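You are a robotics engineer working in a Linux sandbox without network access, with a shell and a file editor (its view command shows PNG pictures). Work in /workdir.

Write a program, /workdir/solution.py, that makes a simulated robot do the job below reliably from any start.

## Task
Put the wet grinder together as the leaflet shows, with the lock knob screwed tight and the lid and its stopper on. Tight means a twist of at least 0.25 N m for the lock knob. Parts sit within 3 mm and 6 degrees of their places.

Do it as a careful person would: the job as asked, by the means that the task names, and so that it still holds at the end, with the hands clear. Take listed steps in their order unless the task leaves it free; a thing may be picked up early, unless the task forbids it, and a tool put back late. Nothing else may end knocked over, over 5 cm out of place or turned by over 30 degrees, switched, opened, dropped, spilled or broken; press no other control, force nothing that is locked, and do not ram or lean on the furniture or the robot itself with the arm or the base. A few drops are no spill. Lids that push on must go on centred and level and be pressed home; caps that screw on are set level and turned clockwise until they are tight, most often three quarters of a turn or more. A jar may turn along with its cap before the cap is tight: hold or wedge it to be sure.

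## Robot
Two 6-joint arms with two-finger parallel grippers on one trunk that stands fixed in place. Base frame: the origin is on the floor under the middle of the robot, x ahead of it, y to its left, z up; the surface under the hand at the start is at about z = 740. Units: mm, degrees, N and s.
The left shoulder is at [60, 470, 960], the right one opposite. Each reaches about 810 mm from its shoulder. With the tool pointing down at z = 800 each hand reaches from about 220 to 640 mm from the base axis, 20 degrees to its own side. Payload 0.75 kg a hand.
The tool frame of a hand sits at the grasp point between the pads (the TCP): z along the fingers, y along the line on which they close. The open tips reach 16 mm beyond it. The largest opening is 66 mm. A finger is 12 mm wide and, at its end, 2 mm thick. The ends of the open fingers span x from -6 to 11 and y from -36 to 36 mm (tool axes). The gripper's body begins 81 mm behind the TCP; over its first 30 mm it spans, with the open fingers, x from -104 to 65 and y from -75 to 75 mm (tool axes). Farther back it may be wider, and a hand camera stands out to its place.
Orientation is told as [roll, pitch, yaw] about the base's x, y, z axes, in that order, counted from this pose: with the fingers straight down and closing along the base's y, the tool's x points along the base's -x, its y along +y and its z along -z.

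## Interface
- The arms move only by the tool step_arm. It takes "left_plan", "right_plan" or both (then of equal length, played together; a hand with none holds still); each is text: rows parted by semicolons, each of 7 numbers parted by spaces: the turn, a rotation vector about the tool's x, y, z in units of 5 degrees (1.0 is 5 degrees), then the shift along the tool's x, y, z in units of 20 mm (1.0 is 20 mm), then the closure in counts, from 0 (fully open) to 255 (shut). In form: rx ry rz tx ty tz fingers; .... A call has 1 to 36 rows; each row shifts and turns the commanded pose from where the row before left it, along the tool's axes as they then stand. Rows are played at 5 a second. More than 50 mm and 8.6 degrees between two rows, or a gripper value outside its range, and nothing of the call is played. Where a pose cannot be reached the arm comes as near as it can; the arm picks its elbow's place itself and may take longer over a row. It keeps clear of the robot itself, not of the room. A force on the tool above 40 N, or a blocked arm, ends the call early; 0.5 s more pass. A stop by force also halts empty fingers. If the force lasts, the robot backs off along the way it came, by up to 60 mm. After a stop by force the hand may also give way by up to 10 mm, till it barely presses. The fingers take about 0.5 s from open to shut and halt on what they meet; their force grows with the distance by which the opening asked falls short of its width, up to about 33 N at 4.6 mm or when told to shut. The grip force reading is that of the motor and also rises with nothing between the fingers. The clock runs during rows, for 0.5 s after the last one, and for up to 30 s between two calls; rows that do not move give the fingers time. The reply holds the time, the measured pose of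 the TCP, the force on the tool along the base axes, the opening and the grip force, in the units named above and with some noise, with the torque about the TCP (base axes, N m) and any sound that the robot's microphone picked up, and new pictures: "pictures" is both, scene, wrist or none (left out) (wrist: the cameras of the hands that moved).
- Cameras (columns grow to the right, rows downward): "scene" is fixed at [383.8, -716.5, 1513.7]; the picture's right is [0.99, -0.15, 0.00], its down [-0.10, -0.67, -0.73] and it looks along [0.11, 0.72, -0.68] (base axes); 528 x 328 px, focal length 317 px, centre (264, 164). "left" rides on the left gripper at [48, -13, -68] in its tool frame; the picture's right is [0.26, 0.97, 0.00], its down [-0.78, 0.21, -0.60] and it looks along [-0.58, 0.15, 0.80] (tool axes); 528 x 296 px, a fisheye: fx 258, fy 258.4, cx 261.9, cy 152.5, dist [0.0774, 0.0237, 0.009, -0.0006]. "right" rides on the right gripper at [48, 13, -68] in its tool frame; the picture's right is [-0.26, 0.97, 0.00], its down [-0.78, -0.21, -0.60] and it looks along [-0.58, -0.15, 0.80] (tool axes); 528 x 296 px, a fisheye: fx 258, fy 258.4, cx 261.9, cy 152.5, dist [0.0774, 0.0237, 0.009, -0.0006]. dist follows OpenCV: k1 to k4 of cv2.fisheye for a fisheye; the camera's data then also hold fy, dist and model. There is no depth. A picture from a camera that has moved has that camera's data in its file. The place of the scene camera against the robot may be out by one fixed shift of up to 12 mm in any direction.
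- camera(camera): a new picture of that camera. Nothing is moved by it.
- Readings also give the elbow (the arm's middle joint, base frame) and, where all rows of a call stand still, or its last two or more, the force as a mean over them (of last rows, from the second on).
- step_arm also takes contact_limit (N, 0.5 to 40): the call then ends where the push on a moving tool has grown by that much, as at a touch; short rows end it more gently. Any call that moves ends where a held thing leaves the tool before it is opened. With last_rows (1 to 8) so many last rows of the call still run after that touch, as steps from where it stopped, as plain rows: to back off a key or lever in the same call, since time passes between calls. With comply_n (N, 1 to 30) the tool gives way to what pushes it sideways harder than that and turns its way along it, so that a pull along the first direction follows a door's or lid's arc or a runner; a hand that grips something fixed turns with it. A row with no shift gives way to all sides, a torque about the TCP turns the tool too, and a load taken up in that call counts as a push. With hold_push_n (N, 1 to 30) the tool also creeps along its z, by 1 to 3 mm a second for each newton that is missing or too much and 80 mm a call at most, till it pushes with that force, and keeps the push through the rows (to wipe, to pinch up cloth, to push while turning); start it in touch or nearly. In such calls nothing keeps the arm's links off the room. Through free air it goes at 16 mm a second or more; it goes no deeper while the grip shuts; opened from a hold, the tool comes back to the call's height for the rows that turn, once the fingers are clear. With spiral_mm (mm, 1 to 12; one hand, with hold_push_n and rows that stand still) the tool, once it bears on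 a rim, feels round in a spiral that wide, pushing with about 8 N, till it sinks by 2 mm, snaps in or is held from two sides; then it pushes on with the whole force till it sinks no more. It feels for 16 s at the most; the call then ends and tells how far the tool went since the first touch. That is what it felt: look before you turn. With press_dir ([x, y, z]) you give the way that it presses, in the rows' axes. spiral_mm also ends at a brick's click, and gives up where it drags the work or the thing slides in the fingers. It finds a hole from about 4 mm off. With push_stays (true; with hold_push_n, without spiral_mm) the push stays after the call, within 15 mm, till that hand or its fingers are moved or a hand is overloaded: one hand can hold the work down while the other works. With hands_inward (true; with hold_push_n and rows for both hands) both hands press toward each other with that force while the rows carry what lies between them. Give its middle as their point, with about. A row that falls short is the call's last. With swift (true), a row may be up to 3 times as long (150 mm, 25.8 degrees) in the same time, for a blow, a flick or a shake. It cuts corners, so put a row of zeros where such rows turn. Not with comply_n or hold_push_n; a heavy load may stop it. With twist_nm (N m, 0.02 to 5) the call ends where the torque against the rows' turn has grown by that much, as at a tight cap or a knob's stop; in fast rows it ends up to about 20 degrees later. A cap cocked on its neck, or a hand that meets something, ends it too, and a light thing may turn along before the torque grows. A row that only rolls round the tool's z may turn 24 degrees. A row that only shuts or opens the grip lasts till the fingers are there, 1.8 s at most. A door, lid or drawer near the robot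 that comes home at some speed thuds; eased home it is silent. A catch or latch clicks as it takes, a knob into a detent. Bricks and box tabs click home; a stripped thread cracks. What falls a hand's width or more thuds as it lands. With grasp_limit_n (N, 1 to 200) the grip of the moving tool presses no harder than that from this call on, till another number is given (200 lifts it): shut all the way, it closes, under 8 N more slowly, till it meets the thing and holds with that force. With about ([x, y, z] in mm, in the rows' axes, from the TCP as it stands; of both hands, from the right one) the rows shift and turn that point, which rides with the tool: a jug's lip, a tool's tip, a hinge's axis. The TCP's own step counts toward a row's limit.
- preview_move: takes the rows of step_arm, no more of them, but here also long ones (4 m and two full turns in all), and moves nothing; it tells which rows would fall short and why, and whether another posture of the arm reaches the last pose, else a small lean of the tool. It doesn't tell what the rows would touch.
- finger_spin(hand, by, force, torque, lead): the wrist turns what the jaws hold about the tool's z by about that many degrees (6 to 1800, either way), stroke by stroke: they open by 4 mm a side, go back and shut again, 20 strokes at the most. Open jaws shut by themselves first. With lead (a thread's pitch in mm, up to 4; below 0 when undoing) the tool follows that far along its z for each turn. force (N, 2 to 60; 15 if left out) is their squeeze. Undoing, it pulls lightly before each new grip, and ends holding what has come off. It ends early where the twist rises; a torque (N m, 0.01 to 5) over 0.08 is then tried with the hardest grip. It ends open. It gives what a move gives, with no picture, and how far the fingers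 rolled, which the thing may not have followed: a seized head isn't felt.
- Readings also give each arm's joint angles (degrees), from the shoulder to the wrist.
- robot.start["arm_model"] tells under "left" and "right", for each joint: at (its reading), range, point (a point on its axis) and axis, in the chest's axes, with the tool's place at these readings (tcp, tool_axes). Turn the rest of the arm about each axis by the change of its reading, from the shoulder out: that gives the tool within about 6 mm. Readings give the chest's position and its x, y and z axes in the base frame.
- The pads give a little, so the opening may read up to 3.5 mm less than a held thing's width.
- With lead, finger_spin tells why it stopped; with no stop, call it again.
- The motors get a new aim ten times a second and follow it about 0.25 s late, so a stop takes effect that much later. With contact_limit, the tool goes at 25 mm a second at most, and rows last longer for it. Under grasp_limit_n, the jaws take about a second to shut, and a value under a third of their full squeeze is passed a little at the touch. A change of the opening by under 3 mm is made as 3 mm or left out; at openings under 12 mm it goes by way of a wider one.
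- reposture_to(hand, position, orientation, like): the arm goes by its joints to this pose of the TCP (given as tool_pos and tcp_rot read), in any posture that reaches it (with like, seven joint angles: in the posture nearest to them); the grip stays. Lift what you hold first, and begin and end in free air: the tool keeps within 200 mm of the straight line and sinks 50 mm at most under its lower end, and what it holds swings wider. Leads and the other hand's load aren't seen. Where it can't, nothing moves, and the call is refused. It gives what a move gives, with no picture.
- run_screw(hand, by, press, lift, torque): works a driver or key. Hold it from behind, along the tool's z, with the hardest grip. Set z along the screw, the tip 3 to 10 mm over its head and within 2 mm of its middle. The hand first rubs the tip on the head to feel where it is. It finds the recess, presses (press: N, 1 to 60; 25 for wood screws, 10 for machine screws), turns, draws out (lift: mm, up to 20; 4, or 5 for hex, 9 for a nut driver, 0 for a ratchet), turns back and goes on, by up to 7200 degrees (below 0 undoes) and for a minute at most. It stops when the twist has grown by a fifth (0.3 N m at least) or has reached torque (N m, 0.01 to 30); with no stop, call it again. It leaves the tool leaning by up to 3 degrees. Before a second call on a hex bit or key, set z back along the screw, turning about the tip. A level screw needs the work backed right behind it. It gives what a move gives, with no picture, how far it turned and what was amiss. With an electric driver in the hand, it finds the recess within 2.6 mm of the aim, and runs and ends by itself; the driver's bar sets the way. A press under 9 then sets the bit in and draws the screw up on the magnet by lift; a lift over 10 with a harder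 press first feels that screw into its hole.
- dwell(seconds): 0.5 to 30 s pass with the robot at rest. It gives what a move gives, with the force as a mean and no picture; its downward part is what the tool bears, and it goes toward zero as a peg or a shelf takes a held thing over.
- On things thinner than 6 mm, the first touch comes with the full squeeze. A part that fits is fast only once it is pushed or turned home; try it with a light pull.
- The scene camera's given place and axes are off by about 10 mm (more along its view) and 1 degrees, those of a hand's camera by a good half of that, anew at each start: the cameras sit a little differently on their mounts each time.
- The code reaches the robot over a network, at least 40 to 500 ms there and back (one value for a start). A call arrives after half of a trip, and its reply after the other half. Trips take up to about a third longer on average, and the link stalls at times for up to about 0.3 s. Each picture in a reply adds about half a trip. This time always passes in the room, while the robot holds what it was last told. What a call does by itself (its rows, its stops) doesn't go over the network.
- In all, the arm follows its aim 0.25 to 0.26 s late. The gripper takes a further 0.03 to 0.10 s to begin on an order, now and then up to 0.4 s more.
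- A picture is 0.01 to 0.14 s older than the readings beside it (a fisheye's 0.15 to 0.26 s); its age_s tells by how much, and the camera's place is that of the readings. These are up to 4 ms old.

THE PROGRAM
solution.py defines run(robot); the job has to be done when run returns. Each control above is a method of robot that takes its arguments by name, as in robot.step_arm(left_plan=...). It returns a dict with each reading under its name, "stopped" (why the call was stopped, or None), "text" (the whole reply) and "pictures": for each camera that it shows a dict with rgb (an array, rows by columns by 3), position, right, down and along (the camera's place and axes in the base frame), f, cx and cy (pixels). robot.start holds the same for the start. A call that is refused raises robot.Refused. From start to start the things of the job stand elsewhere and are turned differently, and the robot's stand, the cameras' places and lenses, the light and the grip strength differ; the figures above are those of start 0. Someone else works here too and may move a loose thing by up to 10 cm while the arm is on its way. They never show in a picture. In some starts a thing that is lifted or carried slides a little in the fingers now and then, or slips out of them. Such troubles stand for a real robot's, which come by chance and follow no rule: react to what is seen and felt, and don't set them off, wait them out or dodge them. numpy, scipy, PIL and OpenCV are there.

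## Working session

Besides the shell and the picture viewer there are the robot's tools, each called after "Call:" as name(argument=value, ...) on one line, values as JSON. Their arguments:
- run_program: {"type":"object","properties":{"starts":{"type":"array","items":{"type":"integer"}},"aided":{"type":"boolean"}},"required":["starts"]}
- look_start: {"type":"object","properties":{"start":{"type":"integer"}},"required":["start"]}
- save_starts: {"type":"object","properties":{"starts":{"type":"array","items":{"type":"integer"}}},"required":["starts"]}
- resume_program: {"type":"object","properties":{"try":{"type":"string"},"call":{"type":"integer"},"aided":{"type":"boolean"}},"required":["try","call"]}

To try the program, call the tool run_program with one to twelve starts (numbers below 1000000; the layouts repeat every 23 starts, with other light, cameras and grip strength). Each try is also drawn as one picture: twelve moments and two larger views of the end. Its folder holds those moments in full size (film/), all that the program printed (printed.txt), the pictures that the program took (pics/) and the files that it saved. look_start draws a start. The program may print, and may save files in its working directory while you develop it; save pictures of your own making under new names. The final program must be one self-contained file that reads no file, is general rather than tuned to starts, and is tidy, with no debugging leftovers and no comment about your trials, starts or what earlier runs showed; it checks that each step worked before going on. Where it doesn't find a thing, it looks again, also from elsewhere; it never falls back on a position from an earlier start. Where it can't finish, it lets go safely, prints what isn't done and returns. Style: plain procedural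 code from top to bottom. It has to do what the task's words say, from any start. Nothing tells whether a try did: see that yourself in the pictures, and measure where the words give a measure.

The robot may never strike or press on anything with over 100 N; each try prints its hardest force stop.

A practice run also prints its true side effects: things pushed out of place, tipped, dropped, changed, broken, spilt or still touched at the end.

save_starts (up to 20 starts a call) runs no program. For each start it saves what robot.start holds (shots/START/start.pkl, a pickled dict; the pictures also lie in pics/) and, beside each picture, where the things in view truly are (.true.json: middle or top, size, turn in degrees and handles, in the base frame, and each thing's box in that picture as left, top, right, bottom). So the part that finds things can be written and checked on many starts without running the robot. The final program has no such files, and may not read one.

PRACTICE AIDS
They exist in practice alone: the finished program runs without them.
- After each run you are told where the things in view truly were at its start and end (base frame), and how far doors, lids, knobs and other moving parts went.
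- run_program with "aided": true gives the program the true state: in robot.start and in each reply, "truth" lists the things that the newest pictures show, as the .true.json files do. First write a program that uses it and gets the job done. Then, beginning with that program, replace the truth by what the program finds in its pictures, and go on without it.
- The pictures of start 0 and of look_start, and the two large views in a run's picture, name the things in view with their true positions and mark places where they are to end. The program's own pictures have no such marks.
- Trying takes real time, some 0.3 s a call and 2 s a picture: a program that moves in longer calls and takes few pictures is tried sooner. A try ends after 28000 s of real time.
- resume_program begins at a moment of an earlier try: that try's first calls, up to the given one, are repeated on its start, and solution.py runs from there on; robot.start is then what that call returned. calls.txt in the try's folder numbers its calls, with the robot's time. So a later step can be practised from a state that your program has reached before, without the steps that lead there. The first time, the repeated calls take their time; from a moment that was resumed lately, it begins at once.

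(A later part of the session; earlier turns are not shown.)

```bash
cd /workdir && cat src/40_fitting.py src/60_survey.py src/65_handling.py
```

```text
# ---------------------------------------------------------------- colours

def hues(hand, rgb):
    """Red and blue against green as logarithms, without the camera's cast, and the brightness."""
    rgb = np.asarray(rgb, np.float32) + 6
    tint = state.arms[hand].tint
    return np.log(rgb[..., 0] / rgb[..., 1]) - tint[0], np.log(rgb[..., 2] / rgb[..., 1]) - tint[1], rgb.max(-1) - 6


def balance_colours(views):
    """Takes each camera's cast from the commonest hue of the table's wood."""
    spots = np.stack(np.meshgrid(np.arange(280, 780, 8), np.arange(-700, 700, 8), TABLE), -1).reshape(-1, 3)
    for hand in HANDS:
        seen = [(view, project(view, spots)) for view in views if view.hand == hand]
        rgb = np.concatenate([sample(view.rgb, pixels[sample(view.clear, pixels) > 0.9]) for view, pixels in seen])
        off = np.transpose(hues(hand, rgb[is_wood(rgb) & (rgb[:, 0] < 240)])[:2]) - (0.33, -0.47)
        cast = np.zeros(2)
        for width in np.geomspace(0.15, 0.06, 12):
            cast = np.average(off, 0, np.exp(-0.5 * (norm(off - cast) / width) ** 2) + 1e-12)
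        state.arms[hand].tint = state.arms[hand].tint + cast


def between(value, low, high, soft):
    return np.clip(np.minimum(value - low, high - value) / soft + 0.5, 0, 1)


def likeness(colour, hand, rgb):
    """From 0 to 1: how well pixels suit a named colour."""
    red, blue, light = hues(hand, rgb)
    if colour == "red":
        return between(red + 1.2 * np.minimum(blue, 0), 0.32, 9, 0.2) * between(blue, -0.3, 0.7, 0.15)
    if colour in ("orange", "deep orange"):
        glare = 0.6 * between(light, 250, 999, 6) * between(blue, -9, -0.33, 0.1)
        deep = between(red - 0.5 * blue, 0.78, 9, 0.15) * between(blue, -9, -0.4, 0.2) * between(light, 90, 999, 30)
        return np.maximum(glare, deep) if colour == "orange" else deep
    if colour == "teal":
        return between(red, -9, -0.2, 0.2) * between(blue, -0.45, 0.12, 0.1)
    if colour == "mat":
        return between(blue - red, 0.22, 9, 0.12) * between(blue, 0.08, 9, 0.06)
    if colour == "wood":
        return between(red, 0.1, 0.62, 0.06) * between(blue, -0.9, -0.17, 0.08) * between(light, 45, 250, 10)
    plain = between(red, -0.1, 0.19, 0.08) * between(blue, -0.33, 0.08, 0.08)
    if colour == "cream":
        return plain * between(light, 110, 999, 50)
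    if colour == "black":
        gloss = np.clip(70 - light, 0, 40) / 80
        return between(light, -99, 120, 60) * between(red, -0.35, 0.3 + gloss, 0.15) * between(blue, -0.45 - gloss, 0.3, 0.15)
    return plain


# ---------------------------------------------------------------- fitting shapes to pictures

def surroundings(view, without=()):
    """What may hide things in a picture: the parts, the fingers and the other arm."""
    poses = dict(state.poses)
    poses.update({name: true_tool(hand, view.hands[hand][0]) @ grasp for hand, (name, grasp) in view.held.items()})
    things = [(shape_of(name), pose) for name, pose in poses.items() if name not in without]
    for hand, (q, opening) in view.hands.items():
        if hand != view.hand or "jaws" not in without:
            things += arm_things(hand, q, opening)[2 if hand == view.hand else 0:]
    return things


def unhidden(things, points, eye):
    """Which points have a free line of sight to the eye."""
    way, length = unit(eye - points), norm(eye - points)
    gone, free, active = np.full(len(points), 1.5), np.ones(len(points), bool), np.arange(len(points))
    middle, spread = points.mean(0), norm(points - points.mean(0)).max()
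    line = np.linspace(middle, eye, 12)
    things = [(s, pose) for s, pose in things if norm(line - apply(pose, s.middle)).min() < s.radius + spread + 20]
    while len(active):
        away = distance(things, points[active] + way[active] * gone[active, None], 60.0)
        free[active[away < -0.3]] = False
        gone[active] += np.maximum(away, 0.8 + 0.04 * gone[active])
        active = active[free[active] & (gone[active] < length[active] - 10)]
    return free


def visible_edges(shape, pose, view, things):
    """Points on the outlines and creases that a picture shows, with the way outward from each in the picture."""
    eye = view.pose[:3, 3]
    facing = (shape.normals * (apply(inv(pose), eye) - shape.points)[:, None]).sum(-1) > 0
    outline = facing[:, 0] != facing[:, 1]
    index = np.flatnonzero((outline | (facing[:, 0] & shape.sharp)) & (shape.colours != "clear"))
    index = index[in_picture(view, project(view, apply(pose, shape.points[index])), 4)]
    if len(index):
        index = index[unhidden(things + [(shape, pose)], apply(pose, shape.points[index] + 0.3 * shape.normals[index].sum(1)), eye)]
    points = apply(pose, shape.points[index])
    pixels = project(view, points)
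    along = (project(view, points + 0.1 * shape.steps[index] @ pose[:3, :3].T) - pixels) * 10
    across = unit(along) @ [[0, -1], [1, 0]]
    bulge = project(view, points + 0.1 * shape.normals[index].sum(1) @ pose[:3, :3].T) - pixels
    across *= np.where((bulge * across).sum(1) < 0, -1, 1)[:, None]
    return SimpleNamespace(points=points, pixels=pixels, across=across, outline=outline[index], colours=shape.colours[index],
                           weights=np.minimum(norm(along), 5) / 5 * np.where(outline[index], 1, 0.6))


def edge_peaks(view, edges, offsets):
    """How strongly the picture shows an edge of the right colour at each offset across each point."""
    along = edges.across @ [[0, -1], [1, 0]]
    places = edges.pixels[:, None] + edges.across[:, None] * offsets[:, None]
    image = view.rgb.astype(np.float32)
    rgb = np.mean([sample(image, places + k * along[:, None]) for k in (-2, -1, 0, 1, 2)], 0)
    change = np.roll(rgb, -2, 1) - np.roll(rgb, 2, 1)
    grey = change.mean(-1)
    slope = np.hypot(grey * np.where(edges.colours == "stone", 0.12, 1)[:, None], 1.2 * norm(change - grey[..., None]))
    peaks = (slope > np.roll(slope, 1, 1)) & (slope >= np.roll(slope, -1, 1)) & in_picture(view, places)
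    peaks[:, :4] = peaks[:, -4:] = False
    rival = cv2.dilate(slope.astype(np.float32), np.ones((1, 11), np.uint8))
    strength = peaks * slope ** 2 / (slope ** 2 + 100) * slope / (rival + 1e-6)
    for colour in set(edges.colours) - {"any"}:
        rows = edges.colours == colour
        suits = likeness(colour, view.hand, rgb[rows])
        inner, outer = np.roll(suits, 4, 1), np.roll(suits, -4, 1)
        strength[rows] *= 0.1 + 0.9 * np.where(edges.outline[rows, None], inner * (1 - 0.5 * outer), np.minimum(inner, outer))
    return strength.astype(np.float32)


def spread_peaks(peaks, width):
    """Gives each peak a bell of this width in samples."""
    reach = int(2.5 * width) + 1
    padded = np.pad(peaks, ((0, 0), (reach, reach)))
    return np.max([padded[:, reach + k:reach + k + peaks.shape[1]] * np.float32(np.exp(-0.5 * (k / width) ** 2))
                   for k in range(-reach, reach + 1)], 0)


def nudge(pose, centre, change):
    """Shifts a pose and turns it about a point, both along the outer axes."""
    return frame(centre) @ twist(change) @ frame(-centre) @ pose


def fit(name, pose, views, spread, carrier=None, rounds=3, pivot=None):
    """Fits a part's pose to pictures, starting within about spread (3 shifts, 3 turns) of it.

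    With a carrier, the pose is taken in that hand's tool frame. Returns the pose and the share of its edges found.
    """
    shape, spread = shape_of(name), np.array(spread, float) + 1e-6
    frames = [true_tool(carrier, view.hands[carrier][0]) if carrier else np.eye(4) for view in views]
    things = [surroundings(view, [name]) for view in views]
    random, total, share = np.random.default_rng(0), np.zeros(6), 0.0
    for stage in range(rounds):
        search = spread * (1, 0.35, 0.1, 0.1)[stage]
        centre = apply(pose, shape.middle if pivot is None else pivot)
        slopes, found = [], []
        for view, outer, others in zip(views, frames, things):
            edges = visible_edges(shape, outer @ pose, view, others)
            if len(edges.points) > 3:
                moved = [apply(outer @ nudge(np.eye(4), centre, step) @ inv(outer), edges.points) for step in np.eye(6) * 0.01]
                slopes.append(((project(view, np.array(moved)) - edges.pixels) * edges.across).sum(-1).T * 100)
                found.append((view, edges))
        if not found:
            return pose, 0.0
        slopes, weights = np.concatenate(slopes), np.concatenate([edges.weights for _, edges in found])
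        reach = int(np.clip(2.2 * np.percentile(norm(slopes * search), 80) + 5, 6, 45))
        offsets = np.arange(-reach, reach + 0.1, 0.5)
        peaks = np.concatenate([edge_peaks(view, edges, offsets) for view, edges in found])
        rows, change = np.arange(len(peaks)), np.zeros(6)
        few = rows[::len(rows) // 500 + 1]
        for scale, count in ((1, 1500), (0.4, 400), (0.15, 300))[min(stage, 2):]:
            bells = spread_peaks(peaks[few], max(2.0, 0.7 * scale * np.median(norm(slopes * spread))))
            tries = change + np.r_[np.zeros((1, 6)), random.normal(size=(count, 6))] * spread * scale
            columns = (2 * (tries @ slopes[few].T + reach) + 0.5).clip(0, len(offsets) - 1).astype(int)
            score = bells[np.arange(len(few)), columns] @ weights[few] / weights[few].sum()
            change = tries[np.argmax(score - 0.004 * (((total + tries) / spread) ** 2).sum(1))]
        for width in (1.5, 1.2, 1.0, 0.8, 0.8, 0.8):
            pull = peaks * np.exp(-0.5 * ((offsets - (slopes @ change)[:, None]) / width) ** 2)
            target = pull @ offsets / (pull.sum(1) + 1e-9)
            weighted = slopes.T * weights * pull.max(1) * 0.3
            change = np.linalg.solve(weighted @ slopes + np.diag(spread ** -2), weighted @ target - total / spread ** 2)
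        pose, total = nudge(pose, centre, change), total + change
        share = float(pull.max(1) @ weights / (weights.sum() + 3))
    return pose, share


# ---------------------------------------------------------------- surveying the table

SURVEY = {  # place of the tool, direction of its lean from the arm's own, lean, spin
    LEFT: [((300, 330, 1090), 0, 5, 0), ((330, 520, 980), -10, 10, 60), ((330, 540, 940), 30, 25, 140),
           ((480, 440, 1000), 35, 20, 70), ((520, 440, 960), -35, 35, -20), ((620, 380, 960), -30, 50, -110),
           ((450, 400, 1000), 0, 0, -160), ((380, 330, 1060), -40, 25, -130), ((420, 200, 1090), 20, 10, -60),
           ((480, 180, 1080), 30, 45, 10), ((440, 60, 1080), -10, 35, 60), ((330, 190, 1090), 0, 5, 20),
           ((300, 300, 1030), -10, 10, 30)],
    RIGHT: [((300, -330, 1050), 0, 5, 0), ((330, -520, 960), 10, 10, -60), ((330, -500, 920), -30, 25, -140),
            ((480, -420, 960), -35, 20, -70), ((520, -420, 920), 35, 35, 20), ((620, -340, 940), 30, 50, 110),
            ((450, -350, 960), 0, 0, 160), ((380, -300, 1000), 40, 25, 130), ((520, -240, 1040), -20, 10, 60),
            ((620, -220, 1020), -10, 45, -10), ((440, -220, 1030), 10, 25, -60), ((320, -240, 980), 10, 5, -50),
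            ((290, -110, 990), 0, 10, 70)],
}
THINGS = ("board", "mat", "leaflet", "base", "drum", "lid", "roller 1", "roller 2", "wiper 1", "wiper 2", "holder",
          "plate", "stopper", "knob", "ring")


def survey():
    """Takes pictures of the table with both hands, from above all that stands on it."""
    views = []
    for stations in zip(*SURVEY.values()):
        paths = {}
        for hand, (place, azimuth, lean, spin) in zip(SURVEY, stations):
            goal = joints_for(hand, pointing(place, bearing(hand, place) + azimuth, lean, spin))
            paths[hand] = timed(hand, [state.arms[hand].aim, goal])
        count = max(map(len, paths.values()))
        if play({hand: path + path[-1:] * (count - len(path)) for hand, path in paths.items()})["stopped"]:
            raise Trouble("an arm was stopped while looking round")
        views += pictures(*HANDS)
    return views


def turn_to_vents(pose, views):
    """The base's pose turned so that its x axis, along which the post's flat lies, runs through the vents."""
    y, z = np.meshgrid(np.arange(-26, 27, 2.0), np.arange(28, 82.0))
    patch, evidence = np.dstack([np.full_like(y, 122), y, z]), np.zeros(2)
    for quarter in range(4):
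        face = apply(pose @ rz(90 * quarter), patch)
        for view in views:
            way, pixels = view.pose[:3, 3] - face[27, 13], project(view, face)
            sharpness = unit(way) @ (pose @ rz(90 * quarter))[:3, 0] * view.focal[0] / norm(way)
            if sharpness > 0.35 and sample(view.clear, pixels).min() > 0.9:
                rows = sample(view.rgb.astype(np.float32), pixels).mean(1)
                light = np.log(rows.sum(1) + 30)
                ripple = np.std((light - np.convolve(light, np.ones(9) / 9, "same"))[5:-5])
                red = np.percentile(likeness("red", view.hand, rows), 70)
                evidence[quarter % 2] += sharpness ** 2 * np.clip(red * ripple / 0.03 - 1, -1, 1)
    return pose if evidence[0] > evidence[1] else pose @ rz(90)


def note(name, pose):
    state.poses[name] = pose
    if name == "base":
        state.poses.update({"post": pose}, **{part: pose @ seat for part, seat in state.mounted.items()})
    if name == "board":
        state.poses["racks"] = pose
    if name == "leaflet":
        state.poses["leaflet 2"], state.poses["leaflet 3"] = pose @ shift(y=-200), pose @ shift(y=200)


def nearer_hand(point):
    return LEFT if point[1] > 0 else RIGHT


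def look_around(point, away, turn=0):
    """Pictures of a place from three sides."""
    hand = nearer_hand(point)
    park(other(hand))
    set_grip(hand, OPEN)
    spots = np.c_[circle(60, 8), np.zeros(8)] + point
    return [look(hand, spots, line_of_sight(bearing(hand, point) + turn + azimuth, 60), away) for azimuth in (-100, 20, 140)]


def find(name, views):
    """Finds a thing in the pictures; where they leave a doubt it looks closer, and then all over the table."""
    places, examined = [(x, y, TABLE + 30) for y in (-280, 0, 400) for x in (380, 640)], []
    state.poses.pop(name, None)
    for attempt, enough in enumerate((0.9, 0.7, 0.65, 0.6, 0.55, 0.5)):
        pose, share = search(name, views)
        spot = apply(pose, shape_of(name).middle)
        new = all(norm(spot - earlier) > 30 for earlier in examined)
        close = sum(norm(view.pose[:3, 3] - spot) < 450 for view in best_views(name, pose, views, 3)) > 1
        if close and share > SIGNS[kind_of(name)][4] * (0.9 if new else enough):
            return note(name, turn_to_vents(pose, views) if name == "base" else pose)
        if share > 0.15 and new and attempt < 5:
            views, examined = views + look_around(spot, 150 + shape_of(name).radius, 40 * attempt), examined + [spot]
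        elif attempt < 5:
            views, examined = [view for place in places for view in look_around(np.array(place), 280, 40 * attempt)], []
    raise Trouble("the %s was not found" % name)


def find_again(name):
    """Looks for a part that has moved or fallen, and at the things near it, which it may have pushed."""
    place = state.lost[name]
    views = look_around(place, 200 + shape_of(name).radius)
    for near in [near for near in THINGS if near in state.poses and near not in ("leaflet", "base", "mat", *state.mounted)]:
        pose, clear = state.poses[near], SIGNS[kind_of(near)][4]
        if local_distance(shape_of(near), apply(inv(pose), [place]))[0] < 120:
            pose, share = fit(near, pose, views, looseness(near, pose, 5))
            if share < 0.6 * clear:
                pose, share = search(near, views)
            if share > 0.75 * clear and norm((pose - state.poses[near])[:3, 3]) < 130:
                note(near, pose)
    find(name, views)


def take_stock():
    """Calibrates both arms and their cameras and finds what is on the table; gives the pictures and the doubtful finds."""
    state.poses.clear()
    views = survey()
    calibrate(views)
    balance_colours(views)
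    find_jaws(views)
    state.table_edge = table_edge(views)
    doubtful = []
    for name in THINGS:
        pose, share = search(name, views)
        if share > 0:
            note(name, turn_to_vents(pose, views) if name == "base" else pose)
        if share < SIGNS[kind_of(name)][4] - 0.04 and name not in ("board", "mat", "leaflet"):
            doubtful.append(name)
    return views, doubtful


# ---------------------------------------------------------------- picking up and putting down

WEIGHTS = {"drum": 14.0, "roller": 4.7, "lid": 1.0}
SHIFTS = (2.5, 2.5, 2.5, 0, 0, 0)


def move(hand, goal, pace=0.5):
    """A straight move that is not meant to touch anything."""
    reply = glide(hand, goal, pace)
    if reply["stopped"]:
        raise Trouble("the %s arm was stopped: %s" % (hand, reply["stopped"]))


def forget(name):
    """Gives up a part's known pose, keeping only where to look for it."""
    state.lost[name] = state.poses.pop(name)[:3, 3]


def lose(name, reason):
    forget(name)
    raise Trouble(reason)


def confirm(hand, name):
    """Fits a resting part to a new picture; if it is not where it was, its place is forgotten."""
    pose, share = fit(name, state.poses[name], pictures(hand), looseness(name, state.poses[name], 4))
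    if share < 0.4 * SIGNS[kind_of(name)][4]:
        lose(name, "the %s is not where it was" % name)
    note(name, pose)


def measure_grasp(hand, views):
    """Fits the held part's pose in the hand. The hand's own picture comes last; it shows a wiper only edge on."""
    name, grasp = state.held[hand]

    def fitted(start, seen, spread):
        return fit(name, start, seen, spread, hand, pivot=inv(grasp)[:3, 3])[0]

    def agreement(choice):
        return sum(fit(name, tool_pose(hand) @ choice, [view], SHIFTS)[1] for view in views)

    best = fitted(grasp, views[-1:], (1, 0.3, 1, 0.4, 1, 0.4) if kind_of(name) == "wiper" else (3, 1, 3, 2, 5, 2))
    if len(views) > 1:
        best = max(fitted(best, views, (1, 0.5, 1, 1, 1.5, 1)), fitted(grasp, views, (5, 1, 5, 2, 7, 2)), key=agreement)
    state.held[hand] = name, best


def close_on(hand, name, grip):
    """Shuts the fingers and checks by their opening that they have the part."""
    set_grip(hand, SHUT, grasp_limit_n=10 if name == "ring" else 200)
    hold_still(hand, 4)
    if not -5 < state.arms[hand].opening - grip.width < 4:
        open_to(hand, grip.width + 14)
        state.tried.append(tool_pose(hand))
        raise Trouble("the %s hand did not get hold of the %s" % (hand, name))


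def check_arrival(hand, goal, allowed):
    if norm(offset(hand, goal, (0, 0, 0))[:3]) > allowed:
        relax(hand)
        state.tried.append(goal)
        raise Trouble("the %s hand was held up short of its goal" % hand)


def take_as_held(hand, name, pose, grip):
    """Notes a part as held; the closing fingers have centred it between them."""
    slip = untwist(inv(pose @ grip.tool) @ tool_pose(hand))
    state.held[hand] = name, inv(grip.closed @ twist(slip * (1, 0, 1, 0, 1, 0)))
    state.arms[hand].up = grip.up
    set_load(hand, WEIGHTS.get(kind_of(name), 0.0))


def pick_up(hand, name, plan):
    set_grip(hand, OPEN)
    travel(hand, backed(state.poses[name] @ plan.grip.tool, HOVER))
    confirm(hand, name)
    state.arms[hand].grip = closure_for(plan.opening)
    move(hand, backed(state.poses[name] @ plan.grip.tool, 20))
    confirm(hand, name)
    goal = state.poses[name] @ plan.grip.tool
    settle(hand, backed(goal, 20), tolerance=(1.5, 1.5, 5), tries=3)
    descend(hand, goal, step=5, tolerance=1.0, up=way_off(goal))
    settle(hand, goal, tolerance=(1.2, 1.2, 1), tries=4)
    check_arrival(hand, goal, 6)
    close_on(hand, name, plan.grip)
    state.origins[hand] = state.poses.pop(name)
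    take_as_held(hand, name, state.origins[hand], plan.grip)
    move(hand, raised(tool_pose(hand), HOVER), 0.3)
    measure_grasp(hand, pictures(hand))


def let_go(hand, opening, rise):
    """Takes the part's weight off the arm, opens the fingers and raises them off the part."""
    name, grasp = state.held.pop(hand)
    state.poses[name] = tool_pose(hand) @ grasp
    set_load(hand, 0.0)
    open_to(hand, opening)
    move(hand, raised(tool_pose(hand), rise), 0.4)


def put_down(hand, place, opening):
    """Stands the held part on the table; a roller is let go just above it, as it would roll out from under a push."""
    name = state.held[hand][0]
    travel(hand, raised(place @ inv(state.held[hand][1]), HOVER))
    measure_grasp(hand, pictures(hand))
    goal = place @ inv(state.held[hand][1])
    move(hand, raised(goal, 14))
    descend(hand, raised(goal, 1.5 if kind_of(name) == "roller" else -5), step=3, push=3, tolerance=2)
    check_arrival(hand, goal, 18 if kind_of(name) == "wiper" else 10)
    let_go(hand, opening, HOVER)
    state.poses[name] = frame(np.r_[state.poses[name][:2, 3], place[2, 3]], place[:3, :3])


def put_aside(hand):
    """Stands the held part where it came from, or wherever else the hand can put it."""
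    name, grasp = state.held[hand]
    spots = free_spots(name, [hand])[:40]
    places = [set_down(name, frame(spot) @ rz(turn)) for spot in spots for turn in range(0, 360, 30)]
    places = np.array(([state.origins[hand]] if hand in state.origins else []) + places).reshape(-1, 4, 4)
    tools = places @ inv(grasp)
    costs = strain(hand, tools) + strain(hand, raised(tools, HOVER)) + 5 * (np.arange(len(places)) > 0)
    for k in np.argsort(costs)[:min(60, np.isfinite(costs).sum())]:
        cost, opening = crowding(hand, tools[k], state.arms[hand].opening, standing(), HOVER)
        if np.isfinite(cost):
            return put_down(hand, places[k], opening)
    raise Trouble("no place to put the %s down" % name)


def hand_over(name, plan):
    """The right hand holds its part out, and the left hand takes it."""
    travel(RIGHT, plan.place @ inv(state.held[RIGHT][1]))
    measure_grasp(RIGHT, pictures(RIGHT))
    part, grip = tool_pose(RIGHT) @ state.held[RIGHT][1] @ plan.twin, plan.take.grip
    set_grip(LEFT, OPEN)
    travel(LEFT, part @ grip.tool @ shift(z=-HOVER))
    for back in (22, 0):
        seen, share = fit(name, part, pictures(LEFT), (3, 3, 3, 1.5, 1.5, 1.5))
        part = seen if share > 0.2 else part
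        state.arms[LEFT].grip = closure_for(grip.width + 20)
        move(LEFT, part @ grip.tool @ shift(z=-back), 0.3)
    settle(LEFT, part @ grip.tool, tolerance=(1, 1, 1))
    check_arrival(LEFT, part @ grip.tool, 6)
    close_on(LEFT, name, grip)
    take_as_held(LEFT, name, part, grip)
    del state.held[RIGHT]
    state.origins.clear()
    set_load(RIGHT, 0.0)
    relax(LEFT)
    open_to(RIGHT, plan.give.grip.width + 20)
    move(RIGHT, tool_pose(RIGHT) @ shift(z=-HOVER), 0.4)
    measure_grasp(LEFT, pictures(LEFT))


def search_base(views):
    """The pose of a base that has left its place, with the quarter turn that is nearest to its former one."""
    base = state.poses["base"]
    for name in ["base", "post", *state.mounted]:
        del state.poses[name]
    pose, share = search("base", views)
    return pose @ rz(90 * round((heading(base[:3, 0]) - heading(pose[:3, 0])) / 90)) if share > 0.12 else base


def locate_base():
    """Fits the base to pictures that the free hands take from both sides; after a search it takes new ones."""
    for attempt in range(5):
        base, views = state.poses["base"], []
        for hand, azimuth in product([hand for hand in HANDS if hand not in state.held], (-25, 35)):
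            sight = line_of_sight(bearing(hand, base[:3, 3]) + azimuth + 15 * (attempt // 2), 35)
            views.append(look(hand, apply(base, [(0, 0, z) for z in (140, 180, 220)]) - 20 * sight, sight, 240))
        pose, share = fit("base", base, views, (5, 5, 0.7, 0.3, 0.3, 9))
        if share > (0.33 if state.mounted else 0.45) - 0.03 * attempt:
            note("base", pose)
            pose = fit("base", pose, views, (2, 2, 0.7, 0.3, 0.3, 2))[0]
            state.lost.pop("base", None)
            return note("base", fit("post", pose, views, (1.5, 1.5, 0.7, 0.2, 0.2, 0))[0])
        note("base", search_base(views[-2:]))
    raise Trouble("the base was not found")


def draw_base(step):
    """Slides the base by its post, low down so that it cannot tip."""
    base, arm = state.poses["base"], state.arms[LEFT]
    turned_base = frame(base[:3, 3]) @ rz(heading(-step))
    plan = plan_carry(LEFT, "post", turned_base, [turned_base if state.mounted else frame(step) @ turned_base], 10)
    if plan is None:
        raise Trouble("no way to take hold of the post")
    grip, state.lost["base"] = turned_base @ plan.grip.tool, base[:3, 3]
    set_grip(LEFT, OPEN)
    travel(LEFT, grip @ shift(z=-70))
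    seen, share = fit("post", base, pictures(LEFT), (4, 4, 0.7, 0.2, 0.2, 0))
    if share < 0.2:
        raise Trouble("the base is not where it was")
    grip = frame(seen[:3, 3] - base[:3, 3]) @ grip
    move(LEFT, grip)
    settle(LEFT, grip, tolerance=(1.5, 1.5, 2), tries=3)
    close_on(LEFT, "post", plan.grip)
    for _ in range(int(norm(step) / 5) + 20):
        gone = (tool_pose(LEFT) - grip)[:3, 3] @ unit(step)
        if gone > norm(step) - 3:
            break
        change = joints_for(LEFT, frame(unit(step) * min(gone + 12, norm(step))) @ grip) - arm.q
        if play({LEFT: timed_again(LEFT, np.linspace(arm.aim, arm.aim + 0.8 * change, 3)[1:])})["stopped"]:
            break
    note("base", frame((tool_pose(LEFT) - grip)[:3, 3] * (1, 1, 0)) @ seen)
    open_to(LEFT, FULL_OPENING)
    move(LEFT, tool_pose(LEFT) @ shift(z=-70))


def bring_base_near():
    """Draws the base into the left arm's reach; it may turn as it slides, so this goes by short pulls."""
    for attempt in range(6):
        locate_base()
        step = plan_drag()
        if norm(step) < 20 or attempt == 5:
            return
        park(RIGHT)
        draw_base(step / np.ceil(norm(step) / 100))
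```

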